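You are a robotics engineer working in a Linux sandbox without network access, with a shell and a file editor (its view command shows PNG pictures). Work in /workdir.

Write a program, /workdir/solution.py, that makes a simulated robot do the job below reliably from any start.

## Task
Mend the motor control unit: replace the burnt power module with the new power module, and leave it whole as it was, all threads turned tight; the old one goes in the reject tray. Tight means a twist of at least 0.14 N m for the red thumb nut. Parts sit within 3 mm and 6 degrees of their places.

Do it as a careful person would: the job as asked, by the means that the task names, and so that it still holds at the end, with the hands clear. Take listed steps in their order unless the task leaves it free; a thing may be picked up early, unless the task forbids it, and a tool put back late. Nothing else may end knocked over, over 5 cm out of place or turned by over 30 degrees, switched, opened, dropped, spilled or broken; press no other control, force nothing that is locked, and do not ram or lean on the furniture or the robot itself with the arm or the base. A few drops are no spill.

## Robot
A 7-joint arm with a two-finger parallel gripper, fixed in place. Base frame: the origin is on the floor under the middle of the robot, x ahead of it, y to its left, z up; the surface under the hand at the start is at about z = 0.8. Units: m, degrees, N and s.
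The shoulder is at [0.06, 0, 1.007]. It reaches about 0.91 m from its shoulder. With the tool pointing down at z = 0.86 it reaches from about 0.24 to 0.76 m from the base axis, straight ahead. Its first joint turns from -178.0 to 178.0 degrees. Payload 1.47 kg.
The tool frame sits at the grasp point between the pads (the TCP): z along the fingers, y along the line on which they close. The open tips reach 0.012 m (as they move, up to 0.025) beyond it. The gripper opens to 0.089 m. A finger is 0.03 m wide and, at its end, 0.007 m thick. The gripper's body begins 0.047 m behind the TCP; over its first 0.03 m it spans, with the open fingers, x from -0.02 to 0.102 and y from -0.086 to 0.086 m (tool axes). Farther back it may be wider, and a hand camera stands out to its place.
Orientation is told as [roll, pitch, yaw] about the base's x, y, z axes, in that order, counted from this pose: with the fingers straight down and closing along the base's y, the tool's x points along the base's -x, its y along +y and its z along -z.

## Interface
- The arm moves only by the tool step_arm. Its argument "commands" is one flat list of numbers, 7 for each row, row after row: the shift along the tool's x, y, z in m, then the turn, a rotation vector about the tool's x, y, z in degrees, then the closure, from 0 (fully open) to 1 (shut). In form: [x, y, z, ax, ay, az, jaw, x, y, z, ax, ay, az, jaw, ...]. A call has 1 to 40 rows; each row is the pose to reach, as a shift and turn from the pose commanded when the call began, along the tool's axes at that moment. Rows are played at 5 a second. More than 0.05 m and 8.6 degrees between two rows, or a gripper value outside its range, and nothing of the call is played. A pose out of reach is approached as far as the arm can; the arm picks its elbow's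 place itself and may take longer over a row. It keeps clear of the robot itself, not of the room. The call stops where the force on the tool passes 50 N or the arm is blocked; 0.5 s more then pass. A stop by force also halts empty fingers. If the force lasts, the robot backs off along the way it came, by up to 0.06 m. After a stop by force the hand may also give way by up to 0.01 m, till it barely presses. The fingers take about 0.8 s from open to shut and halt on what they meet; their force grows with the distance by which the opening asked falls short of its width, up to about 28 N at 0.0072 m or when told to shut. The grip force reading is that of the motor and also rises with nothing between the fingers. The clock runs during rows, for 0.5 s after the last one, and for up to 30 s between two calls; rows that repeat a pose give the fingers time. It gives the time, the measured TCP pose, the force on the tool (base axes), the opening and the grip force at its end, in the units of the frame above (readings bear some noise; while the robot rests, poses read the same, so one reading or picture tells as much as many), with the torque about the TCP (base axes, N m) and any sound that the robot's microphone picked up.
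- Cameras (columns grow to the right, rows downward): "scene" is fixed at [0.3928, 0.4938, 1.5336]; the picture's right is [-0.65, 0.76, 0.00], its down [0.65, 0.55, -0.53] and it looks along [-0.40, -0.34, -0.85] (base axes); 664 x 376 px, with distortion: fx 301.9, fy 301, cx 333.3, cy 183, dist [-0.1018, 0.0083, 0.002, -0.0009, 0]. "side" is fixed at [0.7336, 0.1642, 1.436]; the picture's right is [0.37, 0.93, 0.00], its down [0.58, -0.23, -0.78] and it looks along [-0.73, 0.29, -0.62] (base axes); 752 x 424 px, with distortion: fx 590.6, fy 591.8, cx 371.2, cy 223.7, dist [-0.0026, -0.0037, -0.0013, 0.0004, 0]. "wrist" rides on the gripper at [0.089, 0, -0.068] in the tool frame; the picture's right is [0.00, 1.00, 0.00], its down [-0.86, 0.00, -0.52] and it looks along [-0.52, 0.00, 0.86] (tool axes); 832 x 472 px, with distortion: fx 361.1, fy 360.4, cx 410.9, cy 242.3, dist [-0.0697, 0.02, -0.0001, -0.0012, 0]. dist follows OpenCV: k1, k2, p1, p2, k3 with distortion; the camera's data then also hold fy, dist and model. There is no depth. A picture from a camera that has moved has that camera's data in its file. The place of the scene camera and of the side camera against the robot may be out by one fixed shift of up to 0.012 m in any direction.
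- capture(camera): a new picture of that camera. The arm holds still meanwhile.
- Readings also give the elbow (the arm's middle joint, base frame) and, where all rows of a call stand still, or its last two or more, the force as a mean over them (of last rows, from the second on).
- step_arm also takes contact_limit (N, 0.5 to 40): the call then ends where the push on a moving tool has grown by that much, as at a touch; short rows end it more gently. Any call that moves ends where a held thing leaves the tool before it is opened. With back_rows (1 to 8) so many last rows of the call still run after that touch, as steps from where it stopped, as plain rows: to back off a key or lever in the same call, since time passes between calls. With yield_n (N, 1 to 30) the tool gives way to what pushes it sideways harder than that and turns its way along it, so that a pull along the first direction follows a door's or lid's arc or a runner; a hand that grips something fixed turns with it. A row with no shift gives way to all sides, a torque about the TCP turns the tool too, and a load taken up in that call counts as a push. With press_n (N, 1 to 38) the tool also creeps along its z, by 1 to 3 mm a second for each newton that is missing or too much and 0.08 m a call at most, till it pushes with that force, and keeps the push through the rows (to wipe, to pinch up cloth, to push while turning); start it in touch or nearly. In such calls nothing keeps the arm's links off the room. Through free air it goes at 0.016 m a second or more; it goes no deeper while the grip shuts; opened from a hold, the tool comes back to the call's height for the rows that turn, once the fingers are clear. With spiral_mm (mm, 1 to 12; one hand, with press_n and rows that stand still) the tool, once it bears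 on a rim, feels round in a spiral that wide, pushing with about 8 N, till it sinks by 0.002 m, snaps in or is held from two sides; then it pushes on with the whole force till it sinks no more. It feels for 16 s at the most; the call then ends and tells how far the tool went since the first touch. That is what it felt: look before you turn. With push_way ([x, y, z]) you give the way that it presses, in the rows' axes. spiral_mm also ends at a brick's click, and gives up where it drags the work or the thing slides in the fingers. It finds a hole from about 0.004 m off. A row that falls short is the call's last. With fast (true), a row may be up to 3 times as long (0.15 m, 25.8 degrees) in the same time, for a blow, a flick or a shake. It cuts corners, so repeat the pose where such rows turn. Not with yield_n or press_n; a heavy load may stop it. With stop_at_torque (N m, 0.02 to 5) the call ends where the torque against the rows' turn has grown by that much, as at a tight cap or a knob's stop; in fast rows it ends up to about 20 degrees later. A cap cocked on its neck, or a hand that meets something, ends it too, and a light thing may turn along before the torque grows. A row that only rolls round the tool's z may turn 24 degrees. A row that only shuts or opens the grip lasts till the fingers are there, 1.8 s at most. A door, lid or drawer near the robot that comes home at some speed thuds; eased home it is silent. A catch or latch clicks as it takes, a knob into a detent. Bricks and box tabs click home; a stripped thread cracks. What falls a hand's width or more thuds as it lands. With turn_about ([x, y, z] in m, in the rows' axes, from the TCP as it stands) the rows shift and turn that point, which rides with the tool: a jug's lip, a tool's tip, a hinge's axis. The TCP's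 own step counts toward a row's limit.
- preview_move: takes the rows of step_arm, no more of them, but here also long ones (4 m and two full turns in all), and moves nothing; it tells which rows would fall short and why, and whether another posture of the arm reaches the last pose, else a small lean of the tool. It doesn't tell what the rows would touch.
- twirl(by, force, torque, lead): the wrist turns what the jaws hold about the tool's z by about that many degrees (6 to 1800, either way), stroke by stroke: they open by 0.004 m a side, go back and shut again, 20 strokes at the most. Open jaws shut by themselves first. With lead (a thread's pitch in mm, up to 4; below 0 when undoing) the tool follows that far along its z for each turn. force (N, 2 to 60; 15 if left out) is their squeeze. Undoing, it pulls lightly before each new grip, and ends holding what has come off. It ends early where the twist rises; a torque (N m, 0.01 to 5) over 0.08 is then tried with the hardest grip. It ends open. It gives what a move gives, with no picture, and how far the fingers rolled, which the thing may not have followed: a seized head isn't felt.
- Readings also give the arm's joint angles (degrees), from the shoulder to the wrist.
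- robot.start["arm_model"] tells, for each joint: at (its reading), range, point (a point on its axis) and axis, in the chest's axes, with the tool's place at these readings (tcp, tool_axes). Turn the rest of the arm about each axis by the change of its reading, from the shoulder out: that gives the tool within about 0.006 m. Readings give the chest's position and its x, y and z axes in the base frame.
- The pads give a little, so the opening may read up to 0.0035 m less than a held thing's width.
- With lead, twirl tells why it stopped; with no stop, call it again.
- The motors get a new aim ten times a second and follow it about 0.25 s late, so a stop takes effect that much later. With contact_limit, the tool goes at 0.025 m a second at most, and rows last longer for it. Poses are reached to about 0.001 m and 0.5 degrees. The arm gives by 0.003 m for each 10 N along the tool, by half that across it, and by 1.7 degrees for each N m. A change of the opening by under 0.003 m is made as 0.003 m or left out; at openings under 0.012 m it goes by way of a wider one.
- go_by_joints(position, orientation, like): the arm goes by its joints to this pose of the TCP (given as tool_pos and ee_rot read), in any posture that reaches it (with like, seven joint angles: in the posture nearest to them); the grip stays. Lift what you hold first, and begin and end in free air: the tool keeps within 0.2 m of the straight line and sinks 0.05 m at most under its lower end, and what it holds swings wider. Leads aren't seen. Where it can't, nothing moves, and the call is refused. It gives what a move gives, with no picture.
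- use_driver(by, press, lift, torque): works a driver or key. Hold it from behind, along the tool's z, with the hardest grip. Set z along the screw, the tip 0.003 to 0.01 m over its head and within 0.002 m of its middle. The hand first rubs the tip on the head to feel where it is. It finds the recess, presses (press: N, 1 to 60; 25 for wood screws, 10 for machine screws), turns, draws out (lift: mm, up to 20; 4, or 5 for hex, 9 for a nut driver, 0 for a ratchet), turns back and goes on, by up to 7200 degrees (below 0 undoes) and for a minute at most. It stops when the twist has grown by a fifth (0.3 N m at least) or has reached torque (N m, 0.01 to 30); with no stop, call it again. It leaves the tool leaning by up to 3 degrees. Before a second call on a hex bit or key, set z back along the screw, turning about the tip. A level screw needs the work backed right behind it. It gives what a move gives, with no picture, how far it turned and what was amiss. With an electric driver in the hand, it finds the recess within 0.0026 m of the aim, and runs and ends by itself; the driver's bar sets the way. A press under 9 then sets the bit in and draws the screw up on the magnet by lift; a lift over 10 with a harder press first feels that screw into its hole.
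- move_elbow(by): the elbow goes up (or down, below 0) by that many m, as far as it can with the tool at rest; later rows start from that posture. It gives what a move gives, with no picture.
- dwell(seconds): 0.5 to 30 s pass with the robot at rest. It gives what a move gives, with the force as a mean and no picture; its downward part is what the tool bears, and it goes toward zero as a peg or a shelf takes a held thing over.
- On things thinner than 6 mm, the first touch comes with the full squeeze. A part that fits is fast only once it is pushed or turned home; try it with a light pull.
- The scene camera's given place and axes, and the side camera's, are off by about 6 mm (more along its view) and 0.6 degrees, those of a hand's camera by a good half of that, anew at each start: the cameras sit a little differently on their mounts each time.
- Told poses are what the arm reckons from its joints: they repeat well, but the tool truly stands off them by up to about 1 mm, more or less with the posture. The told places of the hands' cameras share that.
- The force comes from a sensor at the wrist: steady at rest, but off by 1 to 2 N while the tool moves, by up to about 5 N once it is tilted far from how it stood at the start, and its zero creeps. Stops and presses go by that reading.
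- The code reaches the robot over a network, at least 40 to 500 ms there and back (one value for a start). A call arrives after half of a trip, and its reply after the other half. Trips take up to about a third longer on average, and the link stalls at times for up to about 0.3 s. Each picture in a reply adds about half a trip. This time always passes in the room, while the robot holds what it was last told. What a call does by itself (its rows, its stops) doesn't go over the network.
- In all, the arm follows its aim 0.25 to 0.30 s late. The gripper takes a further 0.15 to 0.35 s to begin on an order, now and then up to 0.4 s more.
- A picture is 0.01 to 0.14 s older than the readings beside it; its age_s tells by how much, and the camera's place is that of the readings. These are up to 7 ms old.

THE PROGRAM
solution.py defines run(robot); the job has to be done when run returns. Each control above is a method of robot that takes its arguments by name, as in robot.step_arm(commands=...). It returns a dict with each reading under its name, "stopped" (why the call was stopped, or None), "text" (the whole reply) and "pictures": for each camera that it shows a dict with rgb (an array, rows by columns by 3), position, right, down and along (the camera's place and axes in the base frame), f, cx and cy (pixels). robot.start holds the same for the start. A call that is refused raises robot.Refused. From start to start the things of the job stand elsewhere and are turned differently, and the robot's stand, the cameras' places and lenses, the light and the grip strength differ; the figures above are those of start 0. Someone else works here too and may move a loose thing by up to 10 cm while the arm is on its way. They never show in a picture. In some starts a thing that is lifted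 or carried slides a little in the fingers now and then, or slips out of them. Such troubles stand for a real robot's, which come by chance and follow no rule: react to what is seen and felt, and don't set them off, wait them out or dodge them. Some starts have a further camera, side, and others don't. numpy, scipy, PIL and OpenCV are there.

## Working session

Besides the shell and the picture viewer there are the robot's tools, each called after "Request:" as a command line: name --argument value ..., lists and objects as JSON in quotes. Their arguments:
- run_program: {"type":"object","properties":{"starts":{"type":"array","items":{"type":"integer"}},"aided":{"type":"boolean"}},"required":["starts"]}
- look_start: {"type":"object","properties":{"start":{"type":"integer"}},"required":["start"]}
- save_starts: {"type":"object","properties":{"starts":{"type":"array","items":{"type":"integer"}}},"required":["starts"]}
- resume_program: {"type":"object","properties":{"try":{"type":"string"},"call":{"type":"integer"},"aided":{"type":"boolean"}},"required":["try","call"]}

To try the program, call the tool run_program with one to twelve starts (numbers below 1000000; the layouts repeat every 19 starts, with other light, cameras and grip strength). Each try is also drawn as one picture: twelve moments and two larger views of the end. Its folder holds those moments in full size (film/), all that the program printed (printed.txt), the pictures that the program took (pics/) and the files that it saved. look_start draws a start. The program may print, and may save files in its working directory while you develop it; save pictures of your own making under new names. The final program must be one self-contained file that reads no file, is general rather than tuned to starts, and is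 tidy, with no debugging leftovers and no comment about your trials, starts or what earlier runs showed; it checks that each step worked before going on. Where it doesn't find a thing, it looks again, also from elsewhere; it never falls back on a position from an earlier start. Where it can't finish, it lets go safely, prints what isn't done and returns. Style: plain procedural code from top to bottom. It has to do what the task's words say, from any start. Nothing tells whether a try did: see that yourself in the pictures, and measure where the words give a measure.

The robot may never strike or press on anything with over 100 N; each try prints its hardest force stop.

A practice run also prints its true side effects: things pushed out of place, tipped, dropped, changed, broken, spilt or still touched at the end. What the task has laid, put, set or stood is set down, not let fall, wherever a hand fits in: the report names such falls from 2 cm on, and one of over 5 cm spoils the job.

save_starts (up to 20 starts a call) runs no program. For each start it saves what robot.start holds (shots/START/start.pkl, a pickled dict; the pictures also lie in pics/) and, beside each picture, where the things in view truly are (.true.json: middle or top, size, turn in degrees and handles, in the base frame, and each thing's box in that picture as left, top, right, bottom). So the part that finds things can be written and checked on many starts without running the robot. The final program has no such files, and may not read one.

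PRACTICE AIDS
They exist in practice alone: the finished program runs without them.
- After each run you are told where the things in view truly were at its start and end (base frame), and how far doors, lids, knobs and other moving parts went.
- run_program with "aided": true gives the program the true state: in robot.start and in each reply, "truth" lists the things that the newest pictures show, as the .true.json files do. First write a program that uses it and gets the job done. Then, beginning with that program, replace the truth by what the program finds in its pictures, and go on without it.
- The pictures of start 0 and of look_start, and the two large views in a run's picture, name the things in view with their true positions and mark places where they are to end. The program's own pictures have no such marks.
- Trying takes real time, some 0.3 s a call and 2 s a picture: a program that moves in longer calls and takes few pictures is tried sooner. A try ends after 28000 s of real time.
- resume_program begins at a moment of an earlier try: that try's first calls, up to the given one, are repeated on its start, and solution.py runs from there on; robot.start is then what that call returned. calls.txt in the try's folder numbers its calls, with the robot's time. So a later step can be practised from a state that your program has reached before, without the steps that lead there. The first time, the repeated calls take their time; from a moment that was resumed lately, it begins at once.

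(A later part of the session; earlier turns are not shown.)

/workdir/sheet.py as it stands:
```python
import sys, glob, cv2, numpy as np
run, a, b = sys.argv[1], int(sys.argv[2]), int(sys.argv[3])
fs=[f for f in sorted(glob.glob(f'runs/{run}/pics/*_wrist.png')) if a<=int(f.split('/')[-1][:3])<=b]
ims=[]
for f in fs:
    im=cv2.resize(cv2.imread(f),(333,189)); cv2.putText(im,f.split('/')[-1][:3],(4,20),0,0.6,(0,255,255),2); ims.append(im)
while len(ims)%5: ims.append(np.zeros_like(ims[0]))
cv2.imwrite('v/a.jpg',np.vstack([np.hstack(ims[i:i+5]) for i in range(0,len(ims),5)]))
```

Request:
run_program --starts '[129,130,131,132,133,134,135,1000,2001,3002,40003,500004]'

```text
start 129: the program ran to its end; ended at 1006 s after 447 calls; force stops 0; side effects: none; picture: runs/048_start129/film.png
truly, at the start (base frame, m): motor control unit middle [0.207, 0.335, 0.83], turned 52.0 degrees; control unit cover middle [0.207, 0.335, 0.847], turned 52.0 degrees; power module middle [0.381, 0.316, 0.812], turned 54.0 degrees; red thumb nut middle [0.173, 0.291, 0.858], turned 52.0 degrees; red thumb nut middle [0.24, 0.378, 0.858], turned 52.0 degrees; reject tray top [0.274, 0.486, 0.802], turned 16.0 degrees; parts scale tare button middle [-0.023, 0.563, 0.819], slid to -0.0 (shut 0.0, open 0.002); tested parts tray middle [0.11, 0.555, 0.808], turned 0.0 degrees; parts scale middle [-0.065, 0.625, 0.809], turned 0.0 degrees; flux pen middle [0.171, 0.625, 0.806], turned -90.0 degrees; reject tray middle [0.274, 0.486, 0.808], turned 16.0 degrees; load switch board middle [0.17, 0.714, 0.808], turned 0.0 degrees; soldering tile middle [0.17, 0.71, 0.803], turned 0.0 degrees; solder reel middle [0.065, 0.785, 0.84], turned to -0.0 degrees (shut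 0.0, open 360.0); solder reel stand middle [0.065, 0.785, 0.824], turned 0.0 degrees
truly, at the end (base frame, m): motor control unit middle [0.205, 0.332, 0.83], turned 52.0 degrees; control unit cover middle [0.205, 0.332, 0.847], turned 52.0 degrees; power module middle [0.2, 0.326, 0.828], turned 52.0 degrees; red thumb nut middle [0.171, 0.289, 0.858], turned 39.0 degrees; red thumb nut middle [0.239, 0.376, 0.858], turned 165.0 degrees; burnt power module middle [0.273, 0.487, 0.814], turned 51.0 degrees; reject tray top [0.274, 0.487, 0.802], turned 16.0 degrees; reject tray middle [0.274, 0.487, 0.808], turned 16.0 degrees; tested parts tray middle [0.11, 0.555, 0.808], turned 0.0 degrees; flux pen middle [0.171, 0.625, 0.806], turned -90.0 degrees; parts scale tare button middle [-0.023, 0.563, 0.819], slid to -0.0 (shut 0.0, open 0.002); soldering iron middle [0.34, 0.723, 0.838], turned 0.0 degrees; iron cord middle [0.422, 0.65, 0.808]; soldering tile middle [0.17, 0.71, 0.803], turned 0.0 degrees; load switch board middle [0.17, 0.714, 0.808], turned 0.0 degrees; iron stand middle [0.34, 0.733, 0.824], turned 0.0 degrees
truly, parts that move: parts scale tare button slides from 0 (shut) to 2 (open) mm: -0 at the start, -0 to -0 on the way, -0 at the end; solder reel turns from 0 (shut) to 360 (open) degrees: -0 at the start, -0 to -0 on the way, -0 at the end
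The new module has slipped out of the fingers.
A thumb nut is turned tight, to 0.23 N m.
A thumb nut is turned tight, to 0.20 N m.
The unit is mended and closed.

start 130: the program ran to its end; ended at 626 s after 348 calls; force stops 0; side effects: none; picture: runs/048_start130/film.png
truly, at the start (base frame, m): motor control unit middle [0.348, 0.414, 0.83], turned -16.0 degrees; control unit cover middle [0.348, 0.414, 0.847], turned -16.0 degrees; power module middle [0.5, 0.31, 0.812], turned -157.0 degrees; red thumb nut middle [0.295, 0.43, 0.858], turned -16.0 degrees; red thumb nut middle [0.401, 0.398, 0.858], turned -16.0 degrees; reject tray top [0.367, 0.534, 0.802], turned -1.0 degrees; tested parts tray middle [0.21, 0.555, 0.808], turned 0.0 degrees; parts scale tare button middle [0.077, 0.563, 0.819], slid to -0.0 (shut 0.0, open 0.002); flux pen middle [0.271, 0.625, 0.806], turned -90.0 degrees; reject tray middle [0.367, 0.534, 0.808], turned -1.0 degrees; parts scale middle [0.035, 0.625, 0.809], turned 0.0 degrees; load switch board middle [0.27, 0.714, 0.808], turned 0.0 degrees; soldering tile middle [0.27, 0.71, 0.803], turned 0.0 degrees; solder reel middle [0.165, 0.785, 0.84], turned to -0.0 degrees (shut 0.0, open 360.0); solder reel stand middle [0.165, 0.785, 0.824], turned 0.0 degrees
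truly, at the end (base frame, m): motor control unit middle [0.347, 0.412, 0.83], turned -16.0 degrees; control unit cover middle [0.347, 0.413, 0.847], turned -17.0 degrees; power module middle [0.34, 0.415, 0.828], turned -17.0 degrees; red thumb nut middle [0.294, 0.428, 0.858], turned 120.0 degrees; red thumb nut middle [0.4, 0.397, 0.858], turned 110.0 degrees; burnt power module middle [0.367, 0.536, 0.814], turned -13.0 degrees; reject tray top [0.367, 0.535, 0.802], turned -1.0 degrees; reject tray middle [0.367, 0.535, 0.808], turned -1.0 degrees; tested parts tray middle [0.21, 0.555, 0.808], turned 0.0 degrees; flux pen middle [0.271, 0.625, 0.806], turned -90.0 degrees; parts scale tare button middle [0.077, 0.563, 0.819], slid to -0.0 (shut 0.0, open 0.002); soldering tile middle [0.27, 0.71, 0.803], turned 0.0 degrees; load switch board middle [0.27, 0.714, 0.808], turned 0.0 degrees; soldering iron middle [0.44, 0.723, 0.838], turned 0.0 degrees; iron cord middle [0.522, 0.65, 0.808]; parts scale middle [0.035, 0.625, 0.809], turned 0.0 degrees
truly, parts that move: parts scale tare button slides from 0 (shut) to 2 (open) mm: -0 at the start, -0 to -0 on the way, -0 at the end; solder reel turns from 0 (shut) to 360 (open) degrees: -0 at the start, -0 to -0 on the way, -0 at the end
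A thumb nut is turned tight, to 0.22 N m.
A thumb nut is turned tight, to 0.22 N m.
The unit is mended and closed.

start 131: the program ran to its end; ended at 686 s after 378 calls; force stops 0; side effects: none; picture: runs/048_start131/film.png
truly, at the start (base frame, m): motor control unit middle [0.363, 0.471, 0.83], turned 78.0 degrees; control unit cover middle [0.363, 0.471, 0.847], turned 78.0 degrees; power module middle [0.642, 0.404, 0.812], turned 116.0 degrees; red thumb nut middle [0.351, 0.418, 0.858], turned 78.0 degrees; red thumb nut middle [0.374, 0.525, 0.858], turned 78.0 degrees; reject tray top [0.454, 0.622, 0.802], turned -8.0 degrees; parts scale tare button middle [0.177, 0.663, 0.819], slid to -0.0 (shut 0.0, open 0.002)
truly, at the end (base frame, m): motor control unit middle [0.362, 0.471, 0.83], turned 78.0 degrees; control unit cover middle [0.362, 0.472, 0.847], turned 78.0 degrees; power module middle [0.361, 0.464, 0.828], turned 78.0 degrees; red thumb nut middle [0.351, 0.418, 0.858], turned 92.0 degrees; red thumb nut middle [0.374, 0.525, 0.858], turned 20.0 degrees; burnt power module middle [0.454, 0.615, 0.814], turned 81.0 degrees; reject tray top [0.454, 0.622, 0.802], turned -8.0 degrees; reject tray middle [0.454, 0.622, 0.808], turned -8.0 degrees; tested parts tray middle [0.31, 0.655, 0.808], turned 0.0 degrees; flux pen middle [0.371, 0.725, 0.806], turned -90.0 degrees; parts scale tare button middle [0.177, 0.663, 0.819], slid to -0.0 (shut 0.0, open 0.002); soldering tile middle [0.37, 0.81, 0.803], turned 0.0 degrees; load switch board middle [0.37, 0.814, 0.808], turned 0.0 degrees; soldering iron middle [0.54, 0.823, 0.838], turned 0.0 degrees; parts scale middle [0.135, 0.725, 0.809], turned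 0.0 degrees; iron cord middle [0.622, 0.75, 0.808]
truly, parts that move: parts scale tare button slides from 0 (shut) to 2 (open) mm: -0 at the start, -0 to -0 on the way, -0 at the end; solder reel turns from 0 (shut) to 360 (open) degrees: -0 at the start, -0 to -0 on the way, -0 at the end
The cover has slipped out of the fingers.
A thumb nut is turned tight, to 0.21 N m.
A thumb nut is turned tight, to 0.23 N m.
The unit is mended and closed.

start 132: the program ran to its end; ended at 693 s after 359 calls; force stops 0; side effects: none; picture: runs/048_start132/film.png
truly, at the start (base frame, m): motor control unit middle [0.262, 0.434, 0.83], turned -19.0 degrees; control unit cover middle [0.262, 0.434, 0.847], turned -19.0 degrees; power module middle [0.481, 0.364, 0.812], turned -114.0 degrees; red thumb nut middle [0.21, 0.452, 0.858], turned -19.0 degrees; red thumb nut middle [0.314, 0.416, 0.858], turned -19.0 degrees; reject tray top [0.303, 0.614, 0.802], turned 9.0 degrees; parts scale tare button middle [0.027, 0.663, 0.819], slid to -0.0 (shut 0.0, open 0.002); tested parts tray middle [0.16, 0.655, 0.808], turned 0.0 degrees; parts scale middle [-0.015, 0.725, 0.809], turned 0.0 degrees
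truly, at the end (base frame, m): motor control unit middle [0.261, 0.433, 0.83], turned -19.0 degrees; control unit cover middle [0.261, 0.433, 0.847], turned -19.0 degrees; power module middle [0.254, 0.436, 0.828], turned -19.0 degrees; red thumb nut middle [0.209, 0.451, 0.858], turned -29.0 degrees; red thumb nut middle [0.313, 0.415, 0.858], turned -8.0 degrees; burnt power module middle [0.302, 0.614, 0.814], turned -17.0 degrees; reject tray top [0.303, 0.614, 0.802], turned 9.0 degrees; reject tray middle [0.303, 0.614, 0.808], turned 9.0 degrees; tested parts tray middle [0.16, 0.655, 0.808], turned 0.0 degrees; parts scale tare button middle [0.027, 0.663, 0.819], slid to -0.0 (shut 0.0, open 0.002); flux pen middle [0.221, 0.725, 0.806], turned -90.0 degrees; parts scale middle [-0.015, 0.725, 0.809], turned 0.0 degrees; soldering tile middle [0.22, 0.81, 0.803], turned 0.0 degrees; load switch board middle [0.22, 0.814, 0.808], turned 0.0 degrees; soldering iron middle [0.39, 0.823, 0.838], turned 0.0 degrees; iron cord middle [0.472, 0.75, 0.808]
truly, parts that move: parts scale tare button slides from 0 (shut) to 2 (open) mm: -0 at the start, -0 to -0 on the way, -0 at the end; solder reel turns from 0 (shut) to 360 (open) degrees: -0 at the start, -0 to -0 on the way, -0 at the end
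A thumb nut is turned tight, to 0.25 N m.
A thumb nut is turned tight, to 0.20 N m.
The unit is mended and closed.

start 133: the program ran to its end; ended at 679 s after 358 calls; force stops 0; side effects: none; picture: runs/048_start133/film.png
truly, at the start (base frame, m): motor control unit middle [0.17, 0.436, 0.83], turned 48.0 degrees; control unit cover middle [0.17, 0.436, 0.847], turned 48.0 degrees; power module middle [0.305, 0.366, 0.812], turned -101.0 degrees; red thumb nut middle [0.134, 0.395, 0.858], turned 48.0 degrees; red thumb nut middle [0.207, 0.477, 0.858], turned 48.0 degrees; reject tray top [0.247, 0.603, 0.802], turned -19.0 degrees; parts scale tare button middle [-0.023, 0.663, 0.819], slid to -0.0 (shut 0.0, open 0.002); parts scale middle [-0.065, 0.725, 0.809], turned 0.0 degrees; mini speaker middle [-0.313, 0.725, 0.805], turned 5.0 degrees; tested parts tray middle [0.11, 0.655, 0.808], turned 0.0 degrees; microphone board middle [-0.319, 0.755, 0.804], turned 2.0 degrees
truly, at the end (base frame, m): motor control unit middle [0.17, 0.437, 0.83], turned 48.0 degrees; control unit cover middle [0.17, 0.437, 0.847], turned 48.0 degrees; power module middle [0.165, 0.431, 0.828], turned 48.0 degrees; red thumb nut middle [0.133, 0.396, 0.858], turned 156.0 degrees; red thumb nut middle [0.207, 0.477, 0.858], turned 39.0 degrees; burnt power module middle [0.247, 0.604, 0.814], turned 44.0 degrees; reject tray top [0.247, 0.603, 0.802], turned -19.0 degrees; reject tray middle [0.247, 0.603, 0.808], turned -19.0 degrees; tested parts tray middle [0.11, 0.655, 0.808], turned 0.0 degrees; flux pen middle [0.171, 0.725, 0.806], turned -90.0 degrees; parts scale tare button middle [-0.023, 0.663, 0.819], slid to -0.0 (shut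 0.0, open 0.002); soldering iron middle [0.34, 0.823, 0.838], turned 0.0 degrees; soldering tile middle [0.17, 0.81, 0.803], turned 0.0 degrees; load switch board middle [0.17, 0.814, 0.808], turned 0.0 degrees; iron cord middle [0.422, 0.75, 0.808]; parts scale middle [-0.065, 0.725, 0.809], turned 0.0 degrees
truly, parts that move: parts scale tare button slides from 0 (shut) to 2 (open) mm: -0 at the start, -0 to -0 on the way, -0 at the end; solder reel turns from 0 (shut) to 360 (open) degrees: -0 at the start, -0 to -0 on the way, -0 at the end
A thumb nut is turned tight, to 0.23 N m.
A thumb nut is turned tight, to 0.18 N m.
The unit is mended and closed.

start 134: the program ran to its end; ended at 700 s after 353 calls; force stops 0; side effects: none; picture: runs/048_start134/film.png
truly, at the start (base frame, m): motor control unit middle [0.335, 0.527, 0.83], turned 20.0 degrees; control unit cover middle [0.335, 0.527, 0.847], turned 20.0 degrees; power module middle [0.425, 0.405, 0.812], turned -111.0 degrees; red thumb nut middle [0.283, 0.507, 0.858], turned 20.0 degrees; red thumb nut middle [0.386, 0.546, 0.858], turned 20.0 degrees; reject tray top [0.526, 0.51, 0.802], turned -4.0 degrees; parts scale tare button middle [0.077, 0.713, 0.819], slid to -0.0 (shut 0.0, open 0.002)
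truly, at the end (base frame, m): motor control unit middle [0.335, 0.526, 0.83], turned 21.0 degrees; control unit cover middle [0.336, 0.526, 0.847], turned 21.0 degrees; power module middle [0.328, 0.523, 0.828], turned 21.0 degrees; red thumb nut middle [0.284, 0.506, 0.858], turned 128.0 degrees; red thumb nut middle [0.387, 0.545, 0.858], turned 11.0 degrees; burnt power module middle [0.526, 0.511, 0.814], turned 5.0 degrees; reject tray top [0.526, 0.511, 0.802], turned -4.0 degrees; reject tray middle [0.526, 0.511, 0.808], turned -4.0 degrees; tested parts tray middle [0.21, 0.705, 0.808], turned 0.0 degrees; flux pen middle [0.271, 0.775, 0.806], turned -90.0 degrees; iron cord middle [0.522, 0.8, 0.808]; soldering iron middle [0.44, 0.873, 0.838], turned 0.0 degrees; soldering tile middle [0.27, 0.86, 0.803], turned 0.0 degrees; load switch board middle [0.27, 0.864, 0.808], turned 0.0 degrees; iron stand middle [0.44, 0.883, 0.824], turned 0.0 degrees; parts scale tare button middle [0.077, 0.713, 0.819], slid to -0.0 (shut 0.0, open 0.002)
truly, parts that move: parts scale tare button slides from 0 (shut) to 2 (open) mm: -0 at the start, -0 to -0 on the way, -0 at the end; solder reel turns from 0 (shut) to 360 (open) degrees: -0 at the start, -0 to -0 on the way, -0 at the end
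A thumb nut is turned tight, to 0.22 N m.
A thumb nut is turned tight, to 0.18 N m.
The unit is mended and closed.

start 135: the program ran to its end; ended at 666 s after 380 calls; force stops 0; side effects: none; picture: runs/048_start135/film.png
truly, at the start (base frame, m): motor control unit middle [0.285, 0.362, 0.83], turned 11.0 degrees; control unit cover middle [0.285, 0.362, 0.847], turned 11.0 degrees; power module middle [0.446, 0.449, 0.812], turned 136.0 degrees; red thumb nut middle [0.231, 0.352, 0.858], turned 11.0 degrees; red thumb nut middle [0.339, 0.373, 0.858], turned 11.0 degrees; reject tray top [0.325, 0.516, 0.802], turned 17.0 degrees
truly, at the end (base frame, m): motor control unit middle [0.286, 0.362, 0.83], turned 10.0 degrees; control unit cover middle [0.287, 0.362, 0.847], turned 10.0 degrees; power module middle [0.278, 0.361, 0.828], turned 10.0 degrees; red thumb nut middle [0.232, 0.352, 0.858], turned 109.0 degrees; red thumb nut middle [0.34, 0.372, 0.858], turned -81.0 degrees; burnt power module middle [0.326, 0.514, 0.814], turned 14.0 degrees; reject tray top [0.325, 0.516, 0.802], turned 17.0 degrees; reject tray middle [0.325, 0.516, 0.808], turned 17.0 degrees; tested parts tray middle [0.16, 0.555, 0.808], turned 0.0 degrees; flux pen middle [0.221, 0.625, 0.806], turned -90.0 degrees; iron cord middle [0.472, 0.65, 0.808]; soldering iron middle [0.39, 0.723, 0.838], turned 0.0 degrees; parts scale tare button middle [0.027, 0.563, 0.819], slid to -0.0 (shut 0.0, open 0.002); soldering tile middle [0.22, 0.71, 0.803], turned 0.0 degrees; load switch board middle [0.22, 0.714, 0.808], turned 0.0 degrees; iron stand middle [0.39, 0.733, 0.824], turned 0.0 degrees
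truly, parts that move: parts scale tare button slides from 0 (shut) to 2 (open) mm: -0 at the start, -0 to -0 on the way, -0 at the end; solder reel turns from 0 (shut) to 360 (open) degrees: -0 at the start, -0 to -0 on the way, -0 at the end; fume fan dial turns from 0 (shut) to 60 (open) degrees: 0 at the start, 0 to 0 on the way, 0 at the end
The cover has slipped out of the fingers.
A thumb nut is turned tight, to 0.22 N m.
A thumb nut is turned tight, to 0.19 N m.
The unit is mended and closed.

start 1000: the program ran to its end; ended at 615 s after 362 calls; force stops 0; side effects: none; picture: runs/048_start1000/film.png
truly, at the start (base frame, m): motor control unit middle [0.43, 0.373, 0.83], turned -15.0 degrees; control unit cover middle [0.43, 0.373, 0.847], turned -15.0 degrees; power module middle [0.552, 0.357, 0.812], turned -73.0 degrees; red thumb nut middle [0.377, 0.387, 0.858], turned -15.0 degrees; red thumb nut middle [0.483, 0.359, 0.858], turned -15.0 degrees; reject tray top [0.395, 0.558, 0.802], turned 8.0 degrees
truly, at the end (base frame, m): motor control unit middle [0.428, 0.37, 0.83], turned -15.0 degrees; control unit cover middle [0.428, 0.37, 0.847], turned -15.0 degrees; power module middle [0.421, 0.373, 0.828], turned -15.0 degrees; red thumb nut middle [0.375, 0.385, 0.858], turned 107.0 degrees; red thumb nut middle [0.481, 0.356, 0.858], turned -17.0 degrees; burnt power module middle [0.395, 0.557, 0.814], turned -2.0 degrees; reject tray top [0.395, 0.558, 0.802], turned 8.0 degrees; reject tray middle [0.395, 0.558, 0.808], turned 8.0 degrees; tested parts tray middle [0.26, 0.605, 0.808], turned 0.0 degrees; flux pen middle [0.321, 0.675, 0.806], turned -90.0 degrees; parts scale tare button middle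 [0.127, 0.613, 0.819], slid to -0.0 (shut 0.0, open 0.002); iron cord middle [0.572, 0.7, 0.808]; soldering iron middle [0.49, 0.773, 0.838], turned 0.0 degrees; soldering tile middle [0.32, 0.76, 0.803], turned 0.0 degrees; load switch board middle [0.32, 0.764, 0.808], turned 0.0 degrees
truly, parts that move: parts scale tare button slides from 0 (shut) to 2 (open) mm: -0 at the start, -0 to -0 on the way, -0 at the end; solder reel turns from 0 (shut) to 360 (open) degrees: -0 at the start, -0 to -0 on the way, -0 at the end
A thumb nut is turned tight, to 0.18 N m.
A thumb nut is turned tight, to 0.24 N m.
The unit is mended and closed.

start 2001: the program ran to its end; ended at 837 s after 427 calls; force stops 0; side effects: none; picture: runs/048_start2001/film.png
truly, at the start (base frame, m): motor control unit middle [0.337, 0.436, 0.83], turned 8.0 degrees; control unit cover middle [0.337, 0.436, 0.847], turned 8.0 degrees; power module middle [0.488, 0.38, 0.812], turned 37.0 degrees; red thumb nut middle [0.283, 0.428, 0.858], turned 8.0 degrees; red thumb nut middle [0.391, 0.444, 0.858], turned 8.0 degrees; reject tray top [0.467, 0.641, 0.802], turned 24.0 degrees; parts scale tare button middle [0.177, 0.663, 0.819], slid to -0.0 (shut 0.0, open 0.002)
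truly, at the end (base frame, m): motor control unit middle [0.336, 0.435, 0.83], turned 9.0 degrees; control unit cover middle [0.337, 0.434, 0.847], turned 9.0 degrees; power module middle [0.328, 0.434, 0.828], turned 8.0 degrees; red thumb nut middle [0.282, 0.427, 0.858], turned 115.0 degrees; red thumb nut middle [0.391, 0.443, 0.858], turned -11.0 degrees; burnt power module middle [0.46, 0.637, 0.814], turned 7.0 degrees; reject tray top [0.467, 0.641, 0.802], turned 24.0 degrees; reject tray middle [0.467, 0.641, 0.808], turned 24.0 degrees; tested parts tray middle [0.31, 0.655, 0.808], turned 0.0 degrees; flux pen middle [0.371, 0.725, 0.806], turned -90.0 degrees; parts scale tare button middle [0.177, 0.663, 0.819], slid to -0.0 (shut 0.0, open 0.002); soldering tile middle [0.37, 0.81, 0.803], turned 0.0 degrees; load switch board middle [0.37, 0.814, 0.808], turned 0.0 degrees; soldering iron middle [0.54, 0.823, 0.838], turned 0.0 degrees; parts scale middle [0.135, 0.725, 0.809], turned 0.0 degrees; iron cord middle [0.622, 0.75, 0.808]
truly, parts that move: parts scale tare button slides from 0 (shut) to 2 (open) mm: -0 at the start, -0 to -0 on the way, -0 at the end; solder reel turns from 0 (shut) to 360 (open) degrees: -0 at the start, -0 to -0 on the way, -0 at the end
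The new module has slipped out of the fingers.
A thumb nut is turned tight, to 0.23 N m.
A thumb nut is turned tight, to 0.22 N m.
The unit is mended and closed.

start 3002: the program ran to its end; ended at 700 s after 355 calls; force stops 0; side effects: none; picture: runs/048_start3002/film.png
truly, at the start (base frame, m): motor control unit middle [0.17, 0.436, 0.83], turned 48.0 degrees; control unit cover middle [0.17, 0.436, 0.847], turned 48.0 degrees; power module middle [0.305, 0.366, 0.812], turned -101.0 degrees; red thumb nut middle [0.134, 0.395, 0.858], turned 48.0 degrees; red thumb nut middle [0.207, 0.477, 0.858], turned 48.0 degrees; reject tray top [0.247, 0.603, 0.802], turned -19.0 degrees; reject tray middle [0.247, 0.603, 0.808], turned -19.0 degrees
truly, at the end (base frame, m): motor control unit middle [0.169, 0.433, 0.83], turned 48.0 degrees; control unit cover middle [0.169, 0.434, 0.847], turned 48.0 degrees; power module middle [0.164, 0.427, 0.828], turned 48.0 degrees; red thumb nut middle [0.133, 0.392, 0.858], turned 176.0 degrees; red thumb nut middle [0.206, 0.474, 0.858], turned 41.0 degrees; burnt power module middle [0.248, 0.603, 0.814], turned 44.0 degrees; reject tray top [0.247, 0.603, 0.802], turned -19.0 degrees; reject tray middle [0.247, 0.603, 0.808], turned -19.0 degrees; tested parts tray middle [0.11, 0.655, 0.808], turned 0.0 degrees; flux pen middle [0.171, 0.725, 0.806], turned -90.0 degrees; parts scale tare button middle [-0.023, 0.663, 0.819], slid to -0.0 (shut 0.0, open 0.002); soldering iron middle [0.34, 0.823, 0.838], turned 0.0 degrees; soldering tile middle [0.17, 0.81, 0.803], turned 0.0 degrees; iron cord middle [0.422, 0.75, 0.808]; parts scale middle [-0.065, 0.725, 0.809], turned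 0.0 degrees; iron stand middle [0.34, 0.833, 0.824], turned 0.0 degrees
truly, parts that move: parts scale tare button slides from 0 (shut) to 2 (open) mm: -0 at the start, -0 to -0 on the way, -0 at the end
A thumb nut is turned tight, to 0.19 N m.
A thumb nut is turned tight, to 0.22 N m.
The unit is mended and closed.

start 40003: the program ran to its end; ended at 679 s after 387 calls; force stops 0; side effects: none; picture: runs/048_start40003/film.png
truly, at the start (base frame, m): motor control unit middle [0.295, 0.411, 0.83], turned -42.0 degrees; control unit cover middle [0.295, 0.411, 0.847], turned -42.0 degrees; power module middle [0.473, 0.331, 0.812], turned 154.0 degrees; red thumb nut middle [0.254, 0.448, 0.858], turned -42.0 degrees; red thumb nut middle [0.336, 0.374, 0.858], turned -42.0 degrees; reject tray top [0.413, 0.579, 0.802], turned 15.0 degrees
truly, at the end (base frame, m): motor control unit middle [0.293, 0.408, 0.83], turned -41.0 degrees; control unit cover middle [0.292, 0.408, 0.847], turned -41.0 degrees; power module middle [0.287, 0.414, 0.828], turned -41.0 degrees; red thumb nut middle [0.251, 0.444, 0.858], turned 27.0 degrees; red thumb nut middle [0.334, 0.372, 0.858], turned -70.0 degrees; burnt power module middle [0.411, 0.579, 0.814], turned -44.0 degrees; reject tray top [0.413, 0.579, 0.802], turned 15.0 degrees; tested parts tray middle [0.26, 0.605, 0.808], turned 0.0 degrees; parts scale tare button middle [0.127, 0.613, 0.819], slid to -0.0 (shut 0.0, open 0.002); reject tray middle [0.413, 0.579, 0.808], turned 15.0 degrees; flux pen middle [0.321, 0.675, 0.806], turned -90.0 degrees; parts scale middle [0.085, 0.675, 0.809], turned 0.0 degrees; soldering tile middle [0.32, 0.76, 0.803], turned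 0.0 degrees; load switch board middle [0.32, 0.764, 0.808], turned 0.0 degrees; soldering iron middle [0.49, 0.773, 0.838], turned 0.0 degrees; solder reel middle [0.215, 0.835, 0.84], turned to -0.0 degrees (shut 0.0, open 360.0)
truly, parts that move: parts scale tare button slides from 0 (shut) to 2 (open) mm: -0 at the start, -0 to -0 on the way, -0 at the end; solder reel turns from 0 (shut) to 360 (open) degrees: -0 at the start, -0 to -0 on the way, -0 at the end
A thumb nut is turned tight, to 0.20 N m.
A thumb nut is turned tight, to 0.21 N m.
The unit is mended and closed.

start 500004: the program ran to its end; ended at 662 s after 360 calls; force stops 0; side effects: none; picture: runs/048_start500004/film.png
truly, at the start (base frame, m): motor control unit middle [0.17, 0.436, 0.83], turned 48.0 degrees; control unit cover middle [0.17, 0.436, 0.847], turned 48.0 degrees; power module middle [0.305, 0.366, 0.812], turned -101.0 degrees; red thumb nut middle [0.134, 0.395, 0.858], turned 48.0 degrees; red thumb nut middle [0.207, 0.477, 0.858], turned 48.0 degrees; reject tray top [0.247, 0.603, 0.802], turned -19.0 degrees; tested parts tray middle [0.11, 0.655, 0.808], turned 0.0 degrees; parts scale tare button middle [-0.023, 0.663, 0.819], slid to -0.0 (shut 0.0, open 0.002); reject tray middle [0.247, 0.603, 0.808], turned -19.0 degrees
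truly, at the end (base frame, m): motor control unit middle [0.169, 0.436, 0.83], turned 48.0 degrees; control unit cover middle [0.169, 0.436, 0.847], turned 48.0 degrees; power module middle [0.164, 0.43, 0.828], turned 48.0 degrees; red thumb nut middle [0.133, 0.395, 0.858], turned -176.0 degrees; red thumb nut middle [0.206, 0.477, 0.858], turned 40.0 degrees; burnt power module middle [0.247, 0.604, 0.814], turned 45.0 degrees; reject tray top [0.247, 0.604, 0.802], turned -19.0 degrees; reject tray middle [0.247, 0.604, 0.808], turned -19.0 degrees; tested parts tray middle [0.11, 0.655, 0.808], turned 0.0 degrees; flux pen middle [0.171, 0.725, 0.806], turned -90.0 degrees; parts scale tare button middle [-0.023, 0.663, 0.819], slid to -0.0 (shut 0.0, open 0.002); soldering iron middle [0.34, 0.823, 0.838], turned 0.0 degrees; soldering tile middle [0.17, 0.81, 0.803], turned 0.0 degrees; load switch board middle [0.17, 0.814, 0.808], turned 0.0 degrees; iron cord middle [0.422, 0.75, 0.808]; parts scale middle [-0.065, 0.725, 0.809], turned 0.0 degrees
truly, parts that move: parts scale tare button slides from 0 (shut) to 2 (open) mm: -0 at the start, -0 to -0 on the way, -0 at the end; solder reel turns from 0 (shut) to 360 (open) degrees: -0 at the start, -0 to -0 on the way, -0 at the end
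A thumb nut is turned tight, to 0.19 N m.
A thumb nut is turned tight, to 0.21 N m.
The unit is mended and closed.
```

```bash
cd /workdir && python3 - <<'E'
import cv2, numpy as np
ss=[129,130,131,132,133,134,135,1000,2001,3002,40003,500004]
ims=[]
for s in ss:
    im=cv2.imread(f'runs/048_start{s}/film.png')[618:982]
    im=cv2.resize(im,(832,237),interpolation=cv2.INTER_AREA); cv2.putText(im,str(s),(4,22),0,0.7,(0,255,255),2); ims.append(im)
cv2.imwrite('v/b.jpg',np.vstack([np.hstack(ims[i:i+2]) for i in range(0,12,2)]))
E
python3 sheet.py 048_start129 220 375
```

```text
(no output)
```

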